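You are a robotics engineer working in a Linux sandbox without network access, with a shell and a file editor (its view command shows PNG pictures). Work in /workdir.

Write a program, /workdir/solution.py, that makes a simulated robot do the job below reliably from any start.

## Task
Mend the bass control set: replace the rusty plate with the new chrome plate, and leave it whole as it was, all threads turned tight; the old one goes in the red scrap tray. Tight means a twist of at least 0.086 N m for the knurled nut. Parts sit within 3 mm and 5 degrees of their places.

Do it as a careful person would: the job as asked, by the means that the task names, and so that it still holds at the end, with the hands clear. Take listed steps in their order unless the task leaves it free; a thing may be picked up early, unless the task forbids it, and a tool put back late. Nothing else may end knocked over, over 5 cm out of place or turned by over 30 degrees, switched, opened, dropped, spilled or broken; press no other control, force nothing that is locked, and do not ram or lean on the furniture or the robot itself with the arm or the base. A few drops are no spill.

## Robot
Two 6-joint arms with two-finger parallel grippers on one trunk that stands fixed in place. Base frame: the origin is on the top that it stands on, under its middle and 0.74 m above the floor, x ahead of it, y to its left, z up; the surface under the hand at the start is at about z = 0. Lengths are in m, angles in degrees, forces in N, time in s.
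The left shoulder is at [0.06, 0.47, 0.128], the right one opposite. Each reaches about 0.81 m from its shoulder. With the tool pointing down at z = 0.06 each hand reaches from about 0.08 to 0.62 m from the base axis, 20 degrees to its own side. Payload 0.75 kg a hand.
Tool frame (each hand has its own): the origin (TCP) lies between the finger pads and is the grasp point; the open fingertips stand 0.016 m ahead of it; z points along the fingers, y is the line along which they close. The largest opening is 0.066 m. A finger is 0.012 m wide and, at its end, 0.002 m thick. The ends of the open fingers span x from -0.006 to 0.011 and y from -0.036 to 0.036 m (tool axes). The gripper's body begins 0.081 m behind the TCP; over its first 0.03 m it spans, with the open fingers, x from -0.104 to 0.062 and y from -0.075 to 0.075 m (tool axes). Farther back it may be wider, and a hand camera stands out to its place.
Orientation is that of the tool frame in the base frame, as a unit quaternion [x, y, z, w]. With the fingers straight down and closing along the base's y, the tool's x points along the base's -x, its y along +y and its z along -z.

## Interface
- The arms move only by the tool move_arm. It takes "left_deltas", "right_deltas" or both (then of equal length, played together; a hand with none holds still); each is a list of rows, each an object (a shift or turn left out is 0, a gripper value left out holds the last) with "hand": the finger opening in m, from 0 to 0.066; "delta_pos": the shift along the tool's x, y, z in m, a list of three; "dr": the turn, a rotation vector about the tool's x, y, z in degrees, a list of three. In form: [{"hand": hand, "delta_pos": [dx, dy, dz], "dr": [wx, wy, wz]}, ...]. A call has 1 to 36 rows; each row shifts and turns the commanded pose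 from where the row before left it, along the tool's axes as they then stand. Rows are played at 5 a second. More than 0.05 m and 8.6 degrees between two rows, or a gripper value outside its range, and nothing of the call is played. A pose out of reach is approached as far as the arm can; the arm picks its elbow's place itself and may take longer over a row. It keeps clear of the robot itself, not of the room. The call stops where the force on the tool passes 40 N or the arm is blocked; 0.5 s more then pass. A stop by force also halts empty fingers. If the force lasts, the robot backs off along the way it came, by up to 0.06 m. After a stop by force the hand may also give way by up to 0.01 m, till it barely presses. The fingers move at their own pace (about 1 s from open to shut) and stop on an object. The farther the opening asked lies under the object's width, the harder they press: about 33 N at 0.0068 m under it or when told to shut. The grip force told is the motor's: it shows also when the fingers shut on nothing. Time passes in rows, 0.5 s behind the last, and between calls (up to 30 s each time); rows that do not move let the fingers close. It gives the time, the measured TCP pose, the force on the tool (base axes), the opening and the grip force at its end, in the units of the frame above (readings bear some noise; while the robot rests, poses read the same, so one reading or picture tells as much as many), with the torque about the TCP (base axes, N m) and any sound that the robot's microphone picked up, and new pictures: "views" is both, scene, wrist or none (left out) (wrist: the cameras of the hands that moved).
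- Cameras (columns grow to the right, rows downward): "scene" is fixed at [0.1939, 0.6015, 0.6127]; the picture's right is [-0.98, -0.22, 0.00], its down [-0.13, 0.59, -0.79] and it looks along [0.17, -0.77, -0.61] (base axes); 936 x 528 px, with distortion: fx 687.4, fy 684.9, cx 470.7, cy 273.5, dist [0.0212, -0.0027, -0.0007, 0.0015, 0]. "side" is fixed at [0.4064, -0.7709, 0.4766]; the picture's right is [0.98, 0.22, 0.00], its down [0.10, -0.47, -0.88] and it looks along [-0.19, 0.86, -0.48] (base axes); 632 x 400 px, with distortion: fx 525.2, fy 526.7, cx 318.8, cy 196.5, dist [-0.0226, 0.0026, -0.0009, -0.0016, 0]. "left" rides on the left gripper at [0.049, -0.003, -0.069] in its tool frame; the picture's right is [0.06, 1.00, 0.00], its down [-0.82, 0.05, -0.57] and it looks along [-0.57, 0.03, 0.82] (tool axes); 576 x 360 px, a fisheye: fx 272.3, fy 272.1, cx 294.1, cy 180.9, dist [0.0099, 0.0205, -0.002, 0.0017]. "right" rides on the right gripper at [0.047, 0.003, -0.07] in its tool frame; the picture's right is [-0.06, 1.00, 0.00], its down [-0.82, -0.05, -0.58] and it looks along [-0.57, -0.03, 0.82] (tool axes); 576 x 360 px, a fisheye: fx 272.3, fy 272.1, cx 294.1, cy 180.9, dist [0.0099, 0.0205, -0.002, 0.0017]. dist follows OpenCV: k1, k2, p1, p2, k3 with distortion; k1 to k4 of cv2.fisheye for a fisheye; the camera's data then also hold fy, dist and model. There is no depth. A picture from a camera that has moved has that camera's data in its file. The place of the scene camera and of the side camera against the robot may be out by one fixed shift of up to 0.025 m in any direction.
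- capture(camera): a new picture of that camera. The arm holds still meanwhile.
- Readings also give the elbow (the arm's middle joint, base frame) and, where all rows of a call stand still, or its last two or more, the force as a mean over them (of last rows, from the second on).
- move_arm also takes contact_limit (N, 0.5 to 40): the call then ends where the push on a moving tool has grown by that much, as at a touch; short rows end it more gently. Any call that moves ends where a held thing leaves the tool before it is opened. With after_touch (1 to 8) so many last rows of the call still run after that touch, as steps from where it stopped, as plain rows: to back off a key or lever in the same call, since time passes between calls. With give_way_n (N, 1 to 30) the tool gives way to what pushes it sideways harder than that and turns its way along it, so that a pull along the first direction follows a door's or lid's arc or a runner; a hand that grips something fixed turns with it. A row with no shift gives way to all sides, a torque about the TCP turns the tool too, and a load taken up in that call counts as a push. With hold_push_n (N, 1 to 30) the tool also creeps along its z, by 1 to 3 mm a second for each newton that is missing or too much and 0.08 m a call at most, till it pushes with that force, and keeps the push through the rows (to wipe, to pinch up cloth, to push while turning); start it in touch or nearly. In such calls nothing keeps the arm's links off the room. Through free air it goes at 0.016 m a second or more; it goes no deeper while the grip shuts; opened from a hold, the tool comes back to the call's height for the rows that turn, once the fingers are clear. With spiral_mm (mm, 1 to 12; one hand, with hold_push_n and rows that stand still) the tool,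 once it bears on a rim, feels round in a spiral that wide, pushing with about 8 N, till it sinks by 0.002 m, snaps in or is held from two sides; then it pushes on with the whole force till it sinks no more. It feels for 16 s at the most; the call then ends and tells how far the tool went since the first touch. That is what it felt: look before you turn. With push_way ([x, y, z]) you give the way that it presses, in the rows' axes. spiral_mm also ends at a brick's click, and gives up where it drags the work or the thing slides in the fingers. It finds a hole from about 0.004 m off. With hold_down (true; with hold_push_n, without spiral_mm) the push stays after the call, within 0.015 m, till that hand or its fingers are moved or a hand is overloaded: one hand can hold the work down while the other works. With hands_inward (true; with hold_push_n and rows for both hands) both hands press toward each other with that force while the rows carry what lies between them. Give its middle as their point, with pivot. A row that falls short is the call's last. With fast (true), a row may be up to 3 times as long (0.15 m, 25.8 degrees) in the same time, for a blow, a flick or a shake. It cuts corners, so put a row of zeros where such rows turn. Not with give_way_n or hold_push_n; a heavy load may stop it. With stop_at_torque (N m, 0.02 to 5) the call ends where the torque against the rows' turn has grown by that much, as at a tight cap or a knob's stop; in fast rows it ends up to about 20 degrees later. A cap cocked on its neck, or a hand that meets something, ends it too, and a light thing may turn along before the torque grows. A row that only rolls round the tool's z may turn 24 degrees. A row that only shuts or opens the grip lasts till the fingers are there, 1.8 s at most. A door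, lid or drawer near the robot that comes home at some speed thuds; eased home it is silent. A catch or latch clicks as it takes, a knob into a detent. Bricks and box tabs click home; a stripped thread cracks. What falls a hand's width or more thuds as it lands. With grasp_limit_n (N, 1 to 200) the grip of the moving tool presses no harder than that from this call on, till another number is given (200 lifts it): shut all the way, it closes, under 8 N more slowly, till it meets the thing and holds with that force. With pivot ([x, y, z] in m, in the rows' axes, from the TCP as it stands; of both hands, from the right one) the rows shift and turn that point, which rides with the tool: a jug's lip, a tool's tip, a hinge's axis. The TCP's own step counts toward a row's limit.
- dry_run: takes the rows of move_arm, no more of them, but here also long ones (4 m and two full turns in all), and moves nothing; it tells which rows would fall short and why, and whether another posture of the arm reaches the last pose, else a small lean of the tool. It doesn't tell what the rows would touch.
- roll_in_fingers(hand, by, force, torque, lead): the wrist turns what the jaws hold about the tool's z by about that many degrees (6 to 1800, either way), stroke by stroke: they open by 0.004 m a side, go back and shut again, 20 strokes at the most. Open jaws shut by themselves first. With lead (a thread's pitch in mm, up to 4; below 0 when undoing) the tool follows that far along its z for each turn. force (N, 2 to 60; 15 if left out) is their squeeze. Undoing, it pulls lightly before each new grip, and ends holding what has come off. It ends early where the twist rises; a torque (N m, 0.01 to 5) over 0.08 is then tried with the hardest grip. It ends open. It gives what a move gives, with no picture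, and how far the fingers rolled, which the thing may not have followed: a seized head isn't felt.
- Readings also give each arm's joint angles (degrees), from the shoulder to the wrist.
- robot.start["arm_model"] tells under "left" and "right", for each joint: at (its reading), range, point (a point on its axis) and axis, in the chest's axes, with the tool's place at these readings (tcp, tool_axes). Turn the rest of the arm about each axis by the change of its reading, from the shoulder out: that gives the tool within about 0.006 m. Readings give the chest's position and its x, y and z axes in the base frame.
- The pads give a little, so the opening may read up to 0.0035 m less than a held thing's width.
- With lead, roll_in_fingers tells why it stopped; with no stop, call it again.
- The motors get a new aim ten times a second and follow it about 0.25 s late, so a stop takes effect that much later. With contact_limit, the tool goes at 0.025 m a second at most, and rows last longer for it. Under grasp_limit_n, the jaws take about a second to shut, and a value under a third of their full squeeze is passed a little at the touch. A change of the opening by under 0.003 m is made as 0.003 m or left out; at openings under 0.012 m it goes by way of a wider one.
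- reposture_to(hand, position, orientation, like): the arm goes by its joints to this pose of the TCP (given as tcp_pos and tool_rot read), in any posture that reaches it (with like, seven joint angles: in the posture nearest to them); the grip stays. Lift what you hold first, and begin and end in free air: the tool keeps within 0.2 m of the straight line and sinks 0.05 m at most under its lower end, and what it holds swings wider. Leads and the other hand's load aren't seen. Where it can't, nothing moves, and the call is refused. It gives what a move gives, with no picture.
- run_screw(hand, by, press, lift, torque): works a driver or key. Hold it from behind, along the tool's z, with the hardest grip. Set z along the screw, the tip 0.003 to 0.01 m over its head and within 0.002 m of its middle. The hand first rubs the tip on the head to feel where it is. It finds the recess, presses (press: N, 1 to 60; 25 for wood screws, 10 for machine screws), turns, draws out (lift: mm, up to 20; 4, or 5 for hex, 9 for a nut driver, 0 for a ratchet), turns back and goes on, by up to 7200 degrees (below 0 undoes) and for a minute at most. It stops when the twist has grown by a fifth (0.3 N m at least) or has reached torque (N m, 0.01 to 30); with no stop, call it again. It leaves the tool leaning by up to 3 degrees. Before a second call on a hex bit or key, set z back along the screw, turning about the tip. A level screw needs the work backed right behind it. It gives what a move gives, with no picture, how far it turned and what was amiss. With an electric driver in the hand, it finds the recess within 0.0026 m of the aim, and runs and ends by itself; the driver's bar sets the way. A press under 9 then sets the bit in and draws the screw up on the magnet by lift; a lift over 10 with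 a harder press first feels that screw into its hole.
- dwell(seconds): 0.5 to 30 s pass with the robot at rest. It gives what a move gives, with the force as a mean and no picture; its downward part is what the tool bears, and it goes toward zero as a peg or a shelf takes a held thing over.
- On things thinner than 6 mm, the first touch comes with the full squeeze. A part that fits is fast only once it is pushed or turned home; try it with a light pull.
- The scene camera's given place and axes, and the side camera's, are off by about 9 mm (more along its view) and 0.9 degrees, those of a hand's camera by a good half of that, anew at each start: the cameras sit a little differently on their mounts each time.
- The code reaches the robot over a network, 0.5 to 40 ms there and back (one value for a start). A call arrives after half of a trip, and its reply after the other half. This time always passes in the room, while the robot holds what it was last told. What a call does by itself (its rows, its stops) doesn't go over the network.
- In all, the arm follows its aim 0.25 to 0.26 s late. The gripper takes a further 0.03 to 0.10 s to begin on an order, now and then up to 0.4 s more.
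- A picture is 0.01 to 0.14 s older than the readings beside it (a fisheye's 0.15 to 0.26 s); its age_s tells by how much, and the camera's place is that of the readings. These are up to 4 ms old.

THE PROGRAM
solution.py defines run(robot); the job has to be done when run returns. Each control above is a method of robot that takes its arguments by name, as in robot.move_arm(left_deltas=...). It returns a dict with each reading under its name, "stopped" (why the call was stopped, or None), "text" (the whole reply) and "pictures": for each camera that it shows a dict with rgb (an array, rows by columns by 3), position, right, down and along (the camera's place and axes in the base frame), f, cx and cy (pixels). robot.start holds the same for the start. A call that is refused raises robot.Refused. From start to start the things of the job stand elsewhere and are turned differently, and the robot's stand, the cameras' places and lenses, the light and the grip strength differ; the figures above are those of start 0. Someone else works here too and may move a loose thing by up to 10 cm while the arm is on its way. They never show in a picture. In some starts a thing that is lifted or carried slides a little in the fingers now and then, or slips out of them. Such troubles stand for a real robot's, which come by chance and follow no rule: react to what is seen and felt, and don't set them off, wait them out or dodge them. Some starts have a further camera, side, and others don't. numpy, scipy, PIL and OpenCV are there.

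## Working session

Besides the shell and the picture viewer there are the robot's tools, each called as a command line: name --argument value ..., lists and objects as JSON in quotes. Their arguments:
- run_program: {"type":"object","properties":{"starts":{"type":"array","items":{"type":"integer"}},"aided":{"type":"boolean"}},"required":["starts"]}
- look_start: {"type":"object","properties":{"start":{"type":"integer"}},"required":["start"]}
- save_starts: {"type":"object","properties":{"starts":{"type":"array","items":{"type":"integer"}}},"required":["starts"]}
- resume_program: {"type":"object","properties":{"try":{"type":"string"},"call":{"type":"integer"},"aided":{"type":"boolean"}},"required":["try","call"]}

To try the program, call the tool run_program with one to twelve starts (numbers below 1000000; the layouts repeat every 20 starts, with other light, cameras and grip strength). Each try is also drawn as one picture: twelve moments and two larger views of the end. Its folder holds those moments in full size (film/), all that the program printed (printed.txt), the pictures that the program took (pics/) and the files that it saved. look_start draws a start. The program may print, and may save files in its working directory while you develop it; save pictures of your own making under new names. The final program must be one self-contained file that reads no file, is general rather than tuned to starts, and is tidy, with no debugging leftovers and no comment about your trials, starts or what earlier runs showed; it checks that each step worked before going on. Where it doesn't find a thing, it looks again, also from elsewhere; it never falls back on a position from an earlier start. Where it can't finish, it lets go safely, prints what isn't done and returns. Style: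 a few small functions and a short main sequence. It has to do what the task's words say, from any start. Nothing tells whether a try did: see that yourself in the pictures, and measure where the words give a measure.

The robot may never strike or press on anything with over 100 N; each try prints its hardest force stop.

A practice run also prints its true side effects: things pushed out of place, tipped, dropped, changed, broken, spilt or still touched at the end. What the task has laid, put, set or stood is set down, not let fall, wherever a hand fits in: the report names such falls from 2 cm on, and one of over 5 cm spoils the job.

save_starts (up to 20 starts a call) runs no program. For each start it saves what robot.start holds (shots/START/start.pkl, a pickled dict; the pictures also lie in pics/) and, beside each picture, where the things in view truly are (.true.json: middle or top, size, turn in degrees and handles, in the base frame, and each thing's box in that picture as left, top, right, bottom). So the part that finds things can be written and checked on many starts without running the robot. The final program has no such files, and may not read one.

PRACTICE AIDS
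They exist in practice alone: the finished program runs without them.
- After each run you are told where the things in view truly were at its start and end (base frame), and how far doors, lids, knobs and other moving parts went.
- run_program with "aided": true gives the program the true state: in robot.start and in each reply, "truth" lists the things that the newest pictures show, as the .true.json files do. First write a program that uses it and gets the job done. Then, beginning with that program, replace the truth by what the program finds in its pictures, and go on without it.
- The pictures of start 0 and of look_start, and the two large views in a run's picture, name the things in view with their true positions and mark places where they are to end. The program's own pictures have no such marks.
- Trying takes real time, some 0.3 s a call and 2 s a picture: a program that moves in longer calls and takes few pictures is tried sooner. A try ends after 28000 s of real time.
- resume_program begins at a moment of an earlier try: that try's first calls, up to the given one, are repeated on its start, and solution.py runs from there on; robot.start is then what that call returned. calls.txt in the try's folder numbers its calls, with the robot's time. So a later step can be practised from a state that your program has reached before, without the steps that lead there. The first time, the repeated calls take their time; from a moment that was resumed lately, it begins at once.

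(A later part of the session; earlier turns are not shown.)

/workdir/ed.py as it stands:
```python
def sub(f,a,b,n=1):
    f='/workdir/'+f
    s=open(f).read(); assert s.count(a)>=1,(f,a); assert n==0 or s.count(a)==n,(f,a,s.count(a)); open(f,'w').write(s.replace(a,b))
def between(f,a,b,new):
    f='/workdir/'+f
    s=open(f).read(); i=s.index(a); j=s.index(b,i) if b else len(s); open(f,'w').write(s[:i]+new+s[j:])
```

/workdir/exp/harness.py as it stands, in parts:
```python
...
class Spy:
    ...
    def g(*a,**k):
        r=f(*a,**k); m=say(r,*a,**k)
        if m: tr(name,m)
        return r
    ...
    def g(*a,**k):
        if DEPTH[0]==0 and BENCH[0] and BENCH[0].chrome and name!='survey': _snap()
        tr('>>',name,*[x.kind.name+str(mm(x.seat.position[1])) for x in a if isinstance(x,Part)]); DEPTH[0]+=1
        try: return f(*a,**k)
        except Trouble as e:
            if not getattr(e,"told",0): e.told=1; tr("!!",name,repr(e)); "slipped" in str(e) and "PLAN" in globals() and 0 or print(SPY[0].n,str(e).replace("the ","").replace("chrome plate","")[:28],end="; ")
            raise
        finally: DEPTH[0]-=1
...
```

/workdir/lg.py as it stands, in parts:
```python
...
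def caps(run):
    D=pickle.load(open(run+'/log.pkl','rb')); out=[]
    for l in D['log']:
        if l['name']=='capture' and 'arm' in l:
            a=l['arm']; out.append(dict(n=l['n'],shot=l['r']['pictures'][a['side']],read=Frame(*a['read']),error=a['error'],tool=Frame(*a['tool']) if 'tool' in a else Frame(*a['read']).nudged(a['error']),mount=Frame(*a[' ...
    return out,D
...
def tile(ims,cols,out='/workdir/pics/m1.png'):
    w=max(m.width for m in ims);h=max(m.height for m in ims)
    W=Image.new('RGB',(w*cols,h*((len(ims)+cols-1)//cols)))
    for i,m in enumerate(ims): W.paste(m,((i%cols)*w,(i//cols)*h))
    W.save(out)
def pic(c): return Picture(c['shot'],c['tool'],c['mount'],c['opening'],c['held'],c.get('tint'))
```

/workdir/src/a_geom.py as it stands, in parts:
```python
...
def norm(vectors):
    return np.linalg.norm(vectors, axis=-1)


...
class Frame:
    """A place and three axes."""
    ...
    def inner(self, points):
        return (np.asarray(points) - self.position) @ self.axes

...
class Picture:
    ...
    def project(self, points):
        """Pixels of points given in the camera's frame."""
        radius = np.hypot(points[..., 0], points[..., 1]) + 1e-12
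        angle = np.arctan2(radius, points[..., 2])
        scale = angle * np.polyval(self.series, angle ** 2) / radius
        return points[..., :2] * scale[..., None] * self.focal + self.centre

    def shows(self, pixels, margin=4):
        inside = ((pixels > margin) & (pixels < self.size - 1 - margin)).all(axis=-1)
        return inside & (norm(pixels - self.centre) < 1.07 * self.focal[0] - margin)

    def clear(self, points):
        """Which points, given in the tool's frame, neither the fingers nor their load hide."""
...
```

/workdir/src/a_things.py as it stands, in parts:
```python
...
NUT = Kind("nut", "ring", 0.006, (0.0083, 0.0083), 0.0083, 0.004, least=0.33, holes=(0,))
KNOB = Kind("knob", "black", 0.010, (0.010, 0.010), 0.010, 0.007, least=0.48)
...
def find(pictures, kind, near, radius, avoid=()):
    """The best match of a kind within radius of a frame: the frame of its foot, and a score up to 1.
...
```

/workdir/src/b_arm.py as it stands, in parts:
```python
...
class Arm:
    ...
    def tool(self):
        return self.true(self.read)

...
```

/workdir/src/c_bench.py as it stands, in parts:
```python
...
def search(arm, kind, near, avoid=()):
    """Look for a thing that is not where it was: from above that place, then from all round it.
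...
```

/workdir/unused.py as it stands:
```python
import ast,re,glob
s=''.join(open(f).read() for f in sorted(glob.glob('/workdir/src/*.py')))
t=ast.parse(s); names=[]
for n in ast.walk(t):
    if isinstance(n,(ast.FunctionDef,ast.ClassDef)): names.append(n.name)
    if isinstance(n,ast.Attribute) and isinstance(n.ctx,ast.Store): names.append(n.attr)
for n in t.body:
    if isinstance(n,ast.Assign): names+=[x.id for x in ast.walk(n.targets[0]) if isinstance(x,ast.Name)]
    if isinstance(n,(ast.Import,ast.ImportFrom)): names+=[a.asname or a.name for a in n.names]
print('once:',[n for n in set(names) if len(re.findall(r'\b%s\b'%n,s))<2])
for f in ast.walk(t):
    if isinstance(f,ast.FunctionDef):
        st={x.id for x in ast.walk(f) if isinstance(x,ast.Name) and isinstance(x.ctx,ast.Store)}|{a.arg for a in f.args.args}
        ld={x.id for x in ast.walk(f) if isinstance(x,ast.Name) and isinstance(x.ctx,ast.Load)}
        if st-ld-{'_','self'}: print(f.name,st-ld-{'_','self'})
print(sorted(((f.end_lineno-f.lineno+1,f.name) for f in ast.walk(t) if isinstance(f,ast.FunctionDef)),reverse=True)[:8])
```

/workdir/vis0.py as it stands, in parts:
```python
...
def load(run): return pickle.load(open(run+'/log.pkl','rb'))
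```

```bash
cd /workdir && cat > t_far2.py <<'E'
exec(open('lg.py').read())
import os
def cases():
    for run in sorted(glob.glob('runs/072_start*')):
        C,D=caps(run)
        for n,near,nut,knob,av in pickle.load(open(run+'/far.pkl','rb')):
            yield run[-3:],[c for c in C if c['n']<=n][-4:],Frame(near,np.eye(3)),nut,knob,av
if __name__=='__main__':
    ims=[]
    for i,(run,cs,near,nut,knob,av) in enumerate(cases()):
        if (run,i%10) not in [('202',1),('202',2),('206',3),('206',6),('206',7),('207',4),('211',1),('213',0),('213',1),('213',3),('206',5),('216',1)]: continue
        P=[pic(c) for c in cs]; f,s=find(P,NUT,Frame(nut,np.eye(3)),0.025); q=f.position+[0,0,.006]
        for c,p in list(zip(cs,P))[::-1]:
            px=p.project((p.tool@p.mount).inner(q[None]))
            if p.shows(px)[0] and p.clear(p.tool.inner(q[None]))[0]: break
        px=np.clip(px[0].round().astype(int),15,[560,344]); sl=np.s_[px[1]-15:px[1]+15,px[0]-15:px[0]+15]
        row=[c['shot']['rgb'][sl]]+[np.uint8(np.dstack([255*np.clip(l[sl],0,1)]*3)) for l in ((p.blue+1.5)/2.7,p.ring,p.grey/1.5)]
        ims.append(Image.fromarray(np.vstack(row)).resize((120,480),Image.NEAREST)); print(run,i%10,'%.2f'%s,px,(f.position-nut)[:2]*1e3)
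    tile(ims,12)
E
python3 t_far2.py
```

```text
202 1 -0.01 [252  70] [-7.2  2.4]
202 2 0.26 [192  77] [0.8 2.4]
206 3 0.19 [242 100] [ 0.8 -1.6]
206 5 0.71 [306 203] [ 0.8 -1.6]
206 6 0.08 [363 115] [ 0.8 -1.6]
206 7 -0.03 [354  96] [ 6.4 -7.2]
207 4 0.19 [226  66] [0.  0.8]
211 1 0.20 [336 140] [0.  0.8]
213 0 0.05 [288 148] [-0.8  6.4]
213 1 -0.03 [250  57] [-5.6  0. ]
213 3 0.07 [232  92] [1.6 5.6]
216 1 0.82 [251  85] [-3.2  0.8]
```

View /workdir/pics/m1.png

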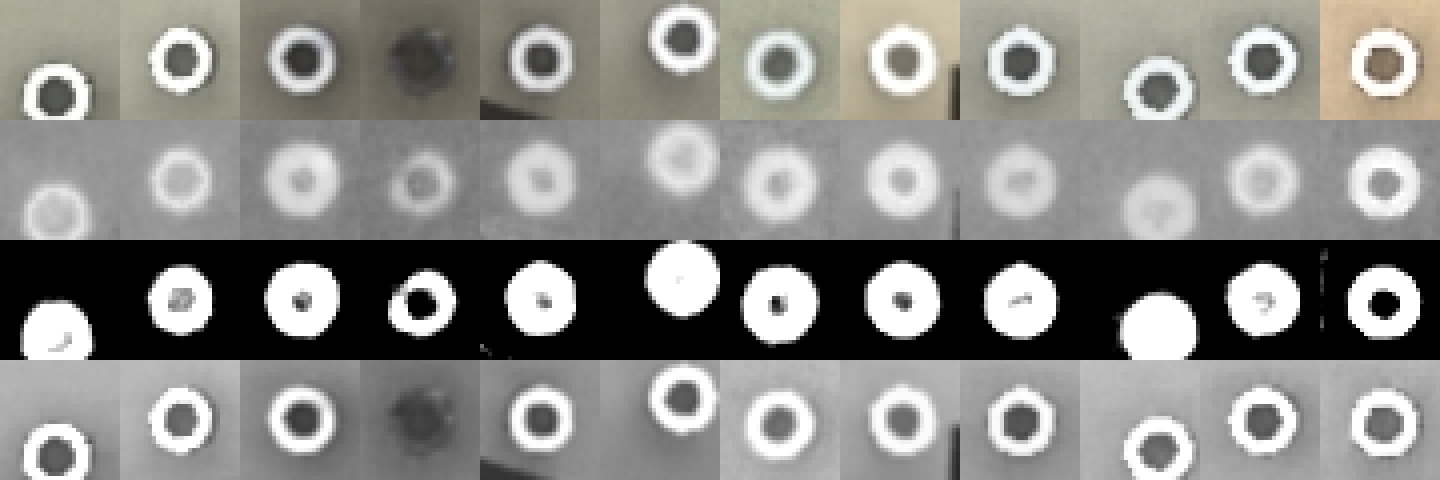

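```bash
cd /workdir && cat > t_far3.py <<'E'
exec(open('t_far2.py').read().split("if __name__")[0])
import re
def variant(p,v):
    bluer=np.float32(p.blue+0.5-cv2.medianBlur(np.uint8(100*np.clip(p.blue+0.5,0,2)),91)/100)
    w=np.float32(p.grey+0.03)**v[0] if v[0] else np.ones_like(bluer)
    bluer=bluer*w
    peak=np.maximum(cv2.dilate(cv2.blur(bluer,(2,2)),np.ones((15,15))),0.5*w)
    p.ring=np.clip(3*bluer/peak-v[1],0,1)
V=[(0,.65),(0.5,.65),(1,.65),(1,.5),(1.5,.5)]
far=[];false=[]
for run,cs,near,nut,knob,av in cases():
    P=[pic(c) for c in cs]; a=[];b=[]
    for v in V:
        for p in P: variant(p,v)
        f,s=find(P,NUT,Frame(nut,np.eye(3)),0.02); a.append(s)
        b.append(find(P,NUT,near,0.14,[*av,f.position+[0,0,.006]])[1])
    far.append(a); false.append(b)
print('far',np.percentile(far,[0,2,5,20,50],axis=0)); print('false',np.percentile(false,[50,90,97,100],axis=0))
nearS={30:[],8:[]}
for run in sorted(glob.glob('runs/070_start*')+glob.glob('runs/064_start*')):
    C,D=caps(run); by={c['n']:c for c in C}
    for l in open(run+'/trace.txt'):
        m=re.search(r'^ *(\d+) +find nut r(30|8) \[([^\]]+)\].* s (\S+)',l)
        if m and float(m[4])>0.33:
            p=pic(by[int(m[1])]); f=Frame(np.array(m[3].split(),float)/1e3,np.eye(3)); a=[]
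            for v in V:
                variant(p,v); g,s=find([p],NUT,f,0.008); a.append((s,norm(g.position-f.position)*1e3))
            nearS[int(m[2])].append(a)
for k,v in nearS.items(): v=np.array(v); print(k,len(v),np.percentile(v[...,0],[0,2,10,50],axis=0),'shift',np.percentile(v[...,1],[90,100],axis=0))
E
time python3 t_far3.py
```

```text
far [[-0.03  0.15  0.32  0.43  0.27]
 [ 0.01  0.45  0.39  0.47  0.38]
 [ 0.08  0.51  0.47  0.53  0.45]
 [ 0.35  0.64  0.74  0.73  0.75]
 [ 0.67  0.75  0.84  0.84  0.87]]
false [[0.04 0.04 0.04 0.05 0.05]
 [0.17 0.17 0.17 0.18 0.18]
 [0.19 0.19 0.19 0.21 0.2 ]
 [0.23 0.23 0.23 0.29 0.29]]
30 225 [[0.63 0.57 0.46 0.57 0.46]
 [0.66 0.63 0.55 0.64 0.55]
 [0.75 0.71 0.64 0.71 0.63]
 [0.82 0.79 0.75 0.81 0.76]] shift [[0.   0.8  0.8  0.8  0.8 ]
 [0.8  1.13 1.13 1.13 1.13]]
8 75 [[0.64 0.62 0.53 0.62 0.52]
 [0.74 0.74 0.61 0.69 0.55]
 [0.78 0.75 0.69 0.76 0.67]
 [0.84 0.83 0.79 0.84 0.79]] shift [[0.  0.8 0.8 0.8 0.8]
 [0.8 0.8 0.8 0.8 0.8]]
real	8m40.311s
user	8m33.052s
sys	0m6.597s
```

```bash
cd /workdir && python3 - <<'E'
from ed import *
between('src/a_geom.py','        bluer = np.float32(self.blue + 0.5','        red, green, blue = np.moveaxis(gaussian_filter(rgb, (1, 1, 0))','''        bluer = self.blue + 0.5 - cv2.medianBlur(np.uint8(100 * np.clip(self.blue + 0.5, 0, 2)), 91) / 100
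        glint = np.float32(bluer * (self.grey + 0.03))
        peak = np.maximum(cv2.dilate(cv2.blur(glint, (2, 2)), np.ones((15, 15))), 0.5 * (self.grey + 0.03))
        self.ring = np.clip(3 * glint / peak - 0.5, 0, 1)
''')
E
cat > t_far4.py <<'E'
exec(open('t_far2.py').read().split("if __name__")[0])
out=[]
for i,(run,cs,near,nut,knob,av) in enumerate(cases()):
    P=[pic(c) for c in cs]
    f,s=find(P,NUT,near,0.14,av); ok=norm(f.position-nut)<0.02
    d=norm((knob-near.position)[:2]); g,t=find(P,KNOB,near,0.14,[nut+[0,0,.01]]+av[4:]+[a for a in av[:4] if norm(a-knob)>0.03]) if d<0.11 else (None,9)
    out.append((s,ok,t,g is None or norm(g.position-knob)<0.02))
o=np.array(out,float); print('nut',np.sort(o[:,0])[:6],o[:,1].mean()); k=o[o[:,2]<9]; print('knob',len(k),np.sort(k[:,2])[:6],k[:,3].mean())
E
time python3 t_far4.py
```

```text
nut [0.45 0.47 0.47 0.48 0.49 0.5 ] 1.0
knob 87 [0.49 0.66 0.72 0.72 0.74 0.75] 1.0
real	3m0.553s
user	2m58.035s
sys	0m2.084s
```

```bash
cd /workdir && grep -h -o "find [a-z ]* r140" runs/0[3-7]*_start*/trace.txt | sort | uniq -c; echo; for b in 059 064 070; do grep -h "!!" runs/${b}_start*/trace.txt | sed 's/^ *[0-9]* *//' | sort | uniq -c | sort -rn; echo; done; grep -l "find chrome plate r140\|find scrap tray r140" runs/*/trace.txt
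```

```text
     39 find chrome plate r140
    104 find knob r140
    187 find nut r140
     12 find rusty plate r140
      2 find scrap tray r140

     10 !! start_nut Trouble('this grip does not bring the nut to its shaft')
      1 !! push_knob Trouble('this grip does not bring the knob to its shaft')
      1 !! pick_up Trouble('the nut does not stand under the hand')
      1 !! pick_up Trouble('the knob does not stand under the hand')

      3 !! pick_up Trouble('the fingers missed the nut')

      3 !! search Trouble('the nut was not found')
      1 !! undo_nut Trouble('the nut is not between the fingers')
      1 !! pick_up Trouble('the nut does not stand under the hand')
      1 !! pick_up Trouble('the knob does not stand under the hand')

runs/024_start1/trace.txt
runs/024_start12/trace.txt
runs/024_start4/trace.txt
runs/039_start52/trace.txt
runs/052_start75/trace.txt
runs/054_start7/trace.txt
runs/057_start0/trace.txt
runs/057_start11/trace.txt
runs/057_start16/trace.txt
runs/057_start7/trace.txt
runs/058_start0/trace.txt
runs/058_start7/trace.txt
runs/063_start1/trace.txt
runs/066_start10/trace.txt
runs/066_start13/trace.txt
```

```bash
cd /workdir && grep -c "find scrap tray r140" runs/*/trace.txt | grep -v ":0"; for r in 039_start52 052_start75; do echo $r; grep -B8 -A4 -m1 "find chrome plate r140" runs/$r/trace.txt | cut -c1-170; done; grep -B12 "missed the nut" runs/064_start*/trace.txt | cut -c1-190 | head -48
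```

```text
runs/024_start1/trace.txt:1
runs/024_start12/trace.txt:6
runs/024_start4/trace.txt:2
runs/066_start10/trace.txt:1
runs/066_start13/trace.txt:1
039_start52
  62   measure_base [368.4 117.9   0. ] [0.  0.  0.8]
  68   find control set r80 [362.4  89.9   0. ] [0.  0.  0.8] d [ -6. -28.] s 0.75
  68   fit_base [26 20 33] d [-8.2 -7.6  1.3  2.3 -2.8  2.1]
  68   fit_base [26 20 33] d [-0.3 -0.2 -0.3  0.1 -0.2  0. ]
  68   correct r [-2.5 20.2  1.   2.5 -2.9 -0.  -2.1]
  68   find chrome plate r400 [280.4 287.9   0. ] [  0.    0.  -80.2] d [-88. 170.] s 0.37
  68   find chrome plate r400 [222.4 279.9   0. ] [  0.    0.  -77.2] d [-146.  162.] s 0.39
  68   >> search
  83     find chrome plate r140 [496.4 173.9   0. ] [  0.    0.  -17.2] d [128.  56.] s -0.07
  98     find chrome plate r300 [280.4 277.9   0. ] [  0.    0.  -71.2] d [-88. 160.] s 0.68
  98   find scrap tray r400 [464.4  89.9   0. ] [  0.    0.  -11.2] d [ 96. -28.] s 0.81
  98   find scrap tray r400 [456.4  91.9   0. ] [  0.    0.  -11.2] d [ 88. -26.] s 0.79
  98 >> take_off knob65.9
052_start75
 960 >> back_off
 975   glide True miss [-0.5  0.2  0.6  0.6  0.8 -0.1] l tip [305.8 285.2 118.2] F [-1.  1. -5.] w 10.1
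 975 >> carry chrome plate62.4
 975   >> pick_up_plate chrome plate62.4
 975     >> choose_plate_grip chrome plate62.4
 980     >> hover
 985       find chrome plate r30 [335.7 294.   18. ] [  -0.    -0.  -149.9] d [28. 10.] s 0.10
 985       >> search
1000         find chrome plate r140 [333.7 326.    0. ] [  -0.    -0.  -134.9] d [26. 42.] s 0.85
1005       find chrome plate r30 [331.7 328.    0. ] [  -0.    -0.  -137.9] d [-2.  2.] s 0.91
1008     fit_outline [-0.3  0.7 -1.9] [ 0.9 -0.   0.6] d [-0.3  0.7 -1.9  0.9 -0.   0.6] q 0.95
1026     glide True miss [ 0.3 -0.9  0.1  0.  -0.5  0.1] l tip [332.9 326.8  21.1] F [2. 1. 4.] w 46.0
1028     fit_outline [-0.9 -2.1  0.1] [0.7 0.  0.6] d [-0.9 -2.1  0.1  0.7  0.   0.6] q 0.88
runs/064_start92/trace.txt-1229       >> hover
runs/064_start92/trace.txt-1234         find nut r30 [267.5  86.7   0. ] [0.  0.  0.8] d [-0.8  0. ] s 0.77
runs/064_start92/trace.txt-1237       >> hover
runs/064_start92/trace.txt-1241         find nut r30 [267.5  86.7   0. ] [0.  0.  0.7] d [0. 0.] s 0.75
runs/064_start92/trace.txt-1256       glide True miss [-0.2 -0.2 -0.3 -0.3 -0.6  0. ] l tip [267.4  86.4  34.7] F [ 1. -0.  4.] w 33.4
runs/064_start92/trace.txt-1258       find nut r8 [267.5  85.9   0. ] [0.  0.  0.7] d [ 0.  -0.8] s 0.86
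runs/064_start92/trace.txt-1258       fit_outline [267.7  86.   -0. ] [-0.  -0.   0.7] d [ 0.3  0.1 -0.  -0.  -0.   0. ] q 0.71
runs/064_start92/trace.txt-1267       glide True miss [ 0.1 -0.5 -0.9 -0.2 -0.6 -0.2] l tip [268.   85.4   4.1] F [-0. -1.  5.] w 33.4
runs/064_start92/trace.txt-1271       glide False miss [-0.1 -0.   7.6 -0.4 -0.3 -0.2] l tip [267.8  85.9   0.6] F [ 1. -6. 10.] w 33.8
runs/064_start92/trace.txt-1271       touch 0.6
runs/064_start92/trace.txt-1282       glide True miss [ 0.2  0.2  0.6 -0.1 -0.3  0.2] l tip [268.1  86.1   1.8] F [ 1. -2.  4.] w 33.4
runs/064_start92/trace.txt-1287       grasp False l tip [268.1  85.2   0.7] F [ 0. -2. -0.] w 0.0
runs/064_start92/trace.txt:1287       !! pick_up Trouble('the fingers missed the nut')
--
runs/064_start93/trace.txt-1320         find nut r30 [256.1  73.5   0. ] [ 0.   0.  -0.1] d [-0.8  0. ] s 0.77
runs/064_start93/trace.txt-1323       >> hover
runs/064_start93/trace.txt-1327         find nut r30 [256.9  73.5   0. ] [0. 0. 0.] d [0.8 0. ] s 0.79
runs/064_start93/trace.txt-1342       glide True miss [ 0.8  0.5 -0.  -0.6 -0.2 -0.1] l tip [257.7  73.8  35. ] F [ 0. -3.  4.] w 33.6
runs/064_start93/trace.txt-1344       find nut r8 [256.1  73.5   0. ] [0. 0. 0.] d [-0.8  0. ] s 0.81
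runs/064_start93/trace.txt-1344       fit_outline [255.9  73.8  -0. ] [-0. -0.  0.] d [-0.2  0.3 -0.  -0.  -0.   0. ] q 0.54
runs/064_start93/trace.txt-1354       glide True miss [-0.6 -0.4  0.5 -0.4 -0.1 -0.1] l tip [255.4  73.3   5.5] F [ 0. -1.  4.] w 33.6
runs/064_start93/trace.txt-1359       glide False miss [-1.1 -0.   6.2 -0.3 -0.1  0. ] l tip [254.9  73.7  -0.8] F [-2.  5.  8.] w 33.3
runs/064_start93/trace.txt-1359       touch -0.8
runs/064_start93/trace.txt-1370       glide True miss [ 1.1  0.7 -0.6 -0.5 -0.2  0.4] l tip [257.1  74.3   0.6] F [ 1. -2.  4.] w 33.6
runs/064_start93/trace.txt-1382       glide True miss [-1.   0.3  0.3 -0.3 -0.1 -0.1] l tip [255.   74.    1.5] F [ 2. -3.  3.] w 33.6
runs/064_start93/trace.txt-1387       grasp False l tip [255.   73.5   1. ] F [ 3. -5.  1.] w 0.0
runs/064_start93/trace.txt:1387       !! pick_up Trouble('the fingers missed the nut')
--
runs/064_start98/trace.txt-1034       >> hover
runs/064_start98/trace.txt-1040         find nut r30 [289.5 148.5   0. ] [ 0.   0.  -0.4] d [0. 0.] s 0.81
runs/064_start98/trace.txt-1043       >> hover
runs/064_start98/trace.txt-1047         find nut r30 [290.3 149.3   0. ] [ 0.   0.  -0.3] d [0.8 0.8] s 0.85
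runs/064_start98/trace.txt-1062       glide True miss [-0.1  0.4  0.1 -0.4 -0.2 -0. ] l tip [290.3 149.5  35.1] F [-1.  1.  4.] w 34.0
runs/064_start98/trace.txt-1064       find nut r8 [289.5 149.3   0. ] [ 0.   0.  -0.3] d [-0.8  0. ] s 0.86
runs/064_start98/trace.txt-1064       fit_outline [289. 149.  -0.] [-0.  -0.  -0.3] d [-0.4 -0.3 -0.  -0.  -0.   0. ] q 0.69
runs/064_start98/trace.txt-1074       glide True miss [ 0.1  0.1 -0.  -0.4 -0.2  0.2] l tip [289.2 148.9   5. ] F [ 2. -0.  3.] w 34.0
runs/064_start98/trace.txt-1078       glide False miss [-0.2 -0.1  7.  -0.5 -0.2 -0. ] l tip [288.9 148.7  -0. ] F [0. 0. 7.] w 34.0
runs/064_start98/trace.txt-1078       touch -0.0
runs/064_start98/trace.txt-1089       glide True miss [ 0.8 -0.5 -0.2 -0.2 -0.1 -0. ] l tip [289.8 148.4   1. ] F [-0. -2.  3.] w 34.0
runs/064_start98/trace.txt-1094       grasp False l tip [289.9 148.8   0.6] F [-2. -1. -0.] w 0.0
runs/064_start98/trace.txt:1094       !! pick_up Trouble('the fingers missed the nut')
```

```bash
cd /workdir && grep -n ">> carry knob" runs/070_start100/trace.txt; sed -n '/>> carry knob/,$p' runs/070_start100/trace.txt | awk '$1<340 || $1>1900' | grep -v "roll \|fit_base\|correct\|>> approach\|>> hover" | cut -c1-165 | tail -95
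```

```text
24:  66 >> carry knob-98.8
41: 154 >> carry knob-46.8
58: 243 >> carry knob5.2
482:1761 >> carry knob-98.8
533:1967 >> carry knob-46.8
584:2179 >> carry knob5.2
 154       find knob r30 [302.6 -95.4   0. ] [ 0.   0.  -0.8] d [3.2 2.4] s 0.98
 154 >> carry knob-46.8
 154   >> pull_knob knob-46.8
 171     glide True miss [ 0.2  0.5 -0.6  0.3  0.1  0.1] r tip [368.1 -46.2  45.4] F [0. 1. 4.] w 33.8
 176     grasp True r tip [368.3 -48.   44.8] F [2. 1. 2.] w 18.7
 179     [move_arm] heard: pop
 185     glide True miss [ 0.   0.2  0.9 -0.6  0.5  0.1] r tip [368.2 -48.   58.7] F [-2. -4. -5.] w 18.7
 187     glide True miss [ 0.1  0.5  0.9  0.   0.1 -0. ] r tip [368.3 -47.5  62.6] F [-2. -4. -4.] w 18.7
 187   >> park knob-46.8
 214     glide True miss [-0.1  0.   0.1  0.7 -0.4  0.1] r tip [299.9 -45.7   7.1] F [1. 1. 4.] w 18.7
 220     glide False miss [ 0.5 -0.4  6.1  0.7 -0.6 -0.1] r tip [300.6 -46.1   1. ] F [-1. -2.  8.] w 18.7
 220     touch -0.9
 237     glide True miss [-0.4 -0.2  0.2 -1.   0.7  0.1] r tip [300.5 -45.5  21.6] F [ 1.  2. -6.] w 33.8
 243       find knob r30 [300.6 -45.3   0. ] [ 0.   0.  -0.8] d [0.  0.8] s 0.99
 243 >> carry knob5.2
 243   >> pull_knob knob5.2
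 264     glide True miss [ 0.4  0.4 -0.7  0.2 -0.1  0.2] l tip [369.    5.6  45.2] F [ 4. -7.  2.] w 34.6
 269     grasp True l tip [368.4   4.9  46.1] F [-5.  6. -0.] w 18.7
 271     [move_arm] heard: pop
 276     glide True miss [-1.6  1.9 -0.8  0.9  0.7  0. ] l tip [366.6   7.   58.3] F [-5.  6. -3.] w 18.7
 277     glide True miss [ 0.5 -0.5  0.9 -0.1 -0.1 -0. ] l tip [367.1   6.5  62.2] F [-7.  9. -3.] w 18.7
 277   >> park knob5.2
 305     glide True miss [-0.3  0.1  0.4 -0.9 -0.6  0.1] l tip [296.5   6.    7.3] F [ 1. -2.  3.] w 18.7
 311     glide False miss [ 0.3 -0.3  7.5 -0.9 -0.6  0.1] l tip [297.1   5.6   2.4] F [-1.  1.  8.] w 18.7
 311     touch 0.5
 328     glide True miss [-1.3  1.6 -0.6  1.1  0.7 -0.1] l tip [297.1   5.4  22. ] F [ 1.  0. -5.] w 33.8
 334       find knob r30 [298.    5.6   0. ] [ 0.   0.  -0.7] d [0.8 0. ] s 0.98
 334 >> carry nut5.2
 334   >> undo_nut nut5.2
1913     glide True miss [ 0.3 -0.4 -1.   0.1  0.1  0.1] r tip [367.9 -98.9  59.3] F [1. 2. 4.] w 18.7
1917     glide False miss [ 0.6 -0.4  4.6  0.2 -0.1  0. ] r tip [368.3 -98.9  54.9] F [ 3.  2. 11.] w 18.7
1917     touch 9.6
1936     glide True miss [-0.   0.4 -0.2  0.6 -0.5 -0.1] r tip [366.4 -99.3  60. ] F [1. 1. 3.] w 18.7
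1942     glide True miss [-0.3 -0.9 -4.9  0.1 -0.2  0.2] r tip [ 366.  -100.8   45.4] F [-2. -4.  4.] w 18.7
1944     glide False miss [-0.3 -0.9  6.6  0.1 -0.2  0.2] r tip [ 366.  -100.8   44.9] F [-6. -7.  7.] w 18.7
1944     touch -0.4
1953     [move_arm] heard: snap
1953     press dz 3.5 r tip [ 366.  -100.7   43.5] F [-5. -6. 21.] w 18.7
1966     glide True miss [ 0.2  0.6 -0.2  0.   0.1  0. ] r tip [370.8 -95.4  64. ] F [ 1.  0. -5.] w 33.8
1967 >> carry knob-46.8
1967   >> pick_up knob-46.8
1973       find knob r30 [299.8 -46.9   0. ] [ 0.   0.  -0.8] d [-0.8 -1.6] s 0.96
1980       find knob r30 [299.8 -46.9   0. ] [ 0.   0.  -0.8] d [0. 0.] s 0.98
1995     glide True miss [0.5 0.6 0.6 0.1 0.  0.3] r tip [300.3 -46.3  35.6] F [-0.  1.  4.] w 33.8
1997     find knob r8 [299.8 -46.9   0. ] [ 0.   0.  -0.8] d [0. 0.] s 0.92
1997     fit_outline [299.3 -46.4  -0. ] [ 0.  -0.  -0.8] d [-0.5  0.5 -0.   0.  -0.  -0. ] q 0.97
2006     glide True miss [ 0.6 -0.2  0.6  0.2 -0.2 -0.1] r tip [300.  -46.4   5.6] F [ 0. -0.  4.] w 33.8
2012     glide False miss [-1.3  0.1  6.   0.1 -0.1  0.5] r tip [298.1 -46.2  -1. ] F [-4. -7.  8.] w 33.5
2012     touch -1.0
2022     glide True miss [ 0.  -0.5  0.4 -0.   0.  -0.2] r tip [299.3 -46.8   2.4] F [0. 2. 3.] w 33.8
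2027     grasp True r tip [299.9 -45.7   1.3] F [2. 6. 1.] w 18.7
2035     glide True miss [-1.2 -2.  -0.6 -1.3  0.7 -0. ] r tip [298.5 -48.   10.7] F [ 0.  1. -6.] w 18.7
2037     fit_outline [ 2.5 -0.2 17.3] [-0.  0. -0.] d [-1.1 -0.2 -0.  -0.   0.  -0. ] q 0.92
2037   >> push_knob knob-46.8
2052     glide True miss [ 0.  -0.5  0.1 -0.1  0.2  0. ] r tip [367.4 -47.1  60.4] F [1. 2. 3.] w 18.4
2055     glide False miss [0.6 0.3 6.5 0.2 0.1 0. ] r tip [368.  -46.3  56.8] F [ 4.  4. 11.] w 18.4
2055     touch 11.5
2072     glide True miss [-0.7  0.2 -0.1  0.2 -0.2  0.2] r tip [366.7 -46.4  60.2] F [6. 6. 2.] w 18.4
2077     glide False miss [ 0.1  0.9  5.9  0.5 -0.5  0. ] r tip [367.6 -45.6  56.1] F [ 4.  6. 10.] w 18.4
2077     touch 10.9
2098     glide True miss [-0.1 -0.3 -0.5  0.4 -0.2 -0.1] r tip [366.  -46.8  59.7] F [3. 3. 4.] w 18.4
2102     glide False miss [-0.   0.1  5.8  0.9 -0.6  0.2] r tip [366.2 -46.3  56. ] F [ 4.  6. 12.] w 18.4
2102     touch 10.8
2121     glide True miss [-0.4  0.3  0.6  0.1  0.1 -0.1] r tip [368.3 -46.3  60.9] F [2. 3. 4.] w 18.0
2124     glide False miss [ 0.1  0.3  6.5 -0.  -0.  -0.1] r tip [368.8 -46.4  56.8] F [ 6.  7. 11.] w 18.0
2124     touch 11.5
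2146     glide True miss [-0.5  0.3  0.9  0.6 -0.3  0. ] r tip [367.  -47.5  61.2] F [4. 6. 3.] w 18.0
2152     glide True miss [-0.6  0.1  0.6  1.  -0.6  0.1] r tip [367.  -47.6  50.8] F [1. 1. 3.] w 18.0
2157     glide False miss [-0.4 -0.   8.   0.9 -0.6  0.1] r tip [367.2 -47.7  46.2] F [-5. -4.  6.] w 18.0
2157     touch 1.0
2163     [move_arm] heard: snap
2163     press dz 4.9 r tip [367.2 -47.9  44.8] F [-1. -1. 14.] w 18.0
2178     glide True miss [ 0.1 -0.5  0.3 -0.6  0.5 -0.1] r tip [370.5 -42.2  68.6] F [ 0.  1. -4.] w 33.8
2179 >> carry knob5.2
2179   >> pick_up knob5.2
2187       find knob r30 [298.    5.6   0. ] [ 0.   0.  -0.7] d [0. 0.] s 0.99
2194       find knob r30 [298.    5.6   0. ] [ 0.   0.  -0.8] d [0. 0.] s 0.99
2209     glide True miss [ 0.3 -0.4 -0.1 -0.1 -0.  -0.1] l tip [298.2   5.1  34.9] F [-0. -1.  4.] w 33.8
2211     find knob r8 [298.    5.6   0. ] [ 0.   0.  -0.8] d [0. 0.] s 0.89
2211     fit_outline [297.4   5.5  -0. ] [ 0.   0.  -0.8] d [-0.6 -0.  -0.   0.   0.  -0. ] q 1.00
2220     glide True miss [ 0.1 -0.2  0.7  0.  -0.   0. ] l tip [297.5   5.4   5.7] F [ 1. -2.  3.] w 33.8
2225     glide False miss [-0.2  0.1  6.7  0.1 -0.   0. ] l tip [297.2   5.7  -0.3] F [-0.  1.  6.] w 33.8
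2225     touch -0.3
2236     glide True miss [ 0.  -0.3  0.6  0.1 -0.   0. ] l tip [297.4   5.3   2.6] F [ 1. -2.  3.] w 33.8
2241     grasp True l tip [297.1   5.6   1.9] F [0. 1. 0.] w 18.7
2250     glide True miss [-0.9  1.3  0.2  1.3  0.7 -0.1] l tip [296.    7.3  12.1] F [ 1.  0. -6.] w 18.7
2252     fit_outline [ 2.1 -0.2 17.9] [-0.  0. -0.] d [-0.6 -0.2 -0.  -0.   0.  -0. ] q 0.88
2252   >> push_knob knob5.2
2267     glide True miss [ 0.2 -0.   0.   0.2  0.  -0. ] l tip [367.9   5.4  60.9] F [ 3. -5.  2.] w 18.7
2272     glide True miss [ 0.5 -0.2  0.4 -0.1 -0.1 -0.1] l tip [368.2   5.1  51.3] F [ 1. -4.  4.] w 18.0
2275     glide False miss [ 0.3 -0.3  7.8 -0.2 -0.1 -0.1] l tip [368.    5.   46.7] F [  8. -13.   8.] w 18.0
2275     touch 0.8
2289     [move_arm] heard: snap
2289     press dz 5.4 l tip [368.1   4.7  45.4] F [ 1. -2. 19.] w 18.0
2304     glide True miss [-0.1  0.8 -0.9  0.6  0.5 -0.1] l tip [369.2   3.8  64.7] F [-3.  4. -4.] w 33.8
```

```bash
cd /workdir && ls runs/052_start75 | head; cat src/*.py > solution.py; python3 -m py_compile solution.py; python3 unused.py; awk 'length>120{print FILENAME": "FNR}' solution.py; grep -n "open(\|pickle\|truth\|print(" solution.py; wc solution.py; python3 -m pyflakes solution.py 2>&1 | head
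```

```text
calls.txt
film
film.png
log.pkl
pics
printed.txt
solution.py
trace.txt
once: ['run', '__matmul__', '__getitem__']
[(33, 'fit_base'), (27, 'matches'), (25, 'seat_chrome_plate'), (25, '__init__'), (24, 'survey'), (24, 'pick_up_plate'), (23, 'glide'), (23, 'fit_mount')]
1473:        print("The chrome plate is fitted, its nuts are tight, the knobs are on and the rusty plate is in the tray.")
1475:        print(f"Stopped, as {trouble}. Not done: {'; '.join(step[0] for step in to_do)}.")
 1476  8130 66636 solution.py
python3.13: No module named pyflakes
```

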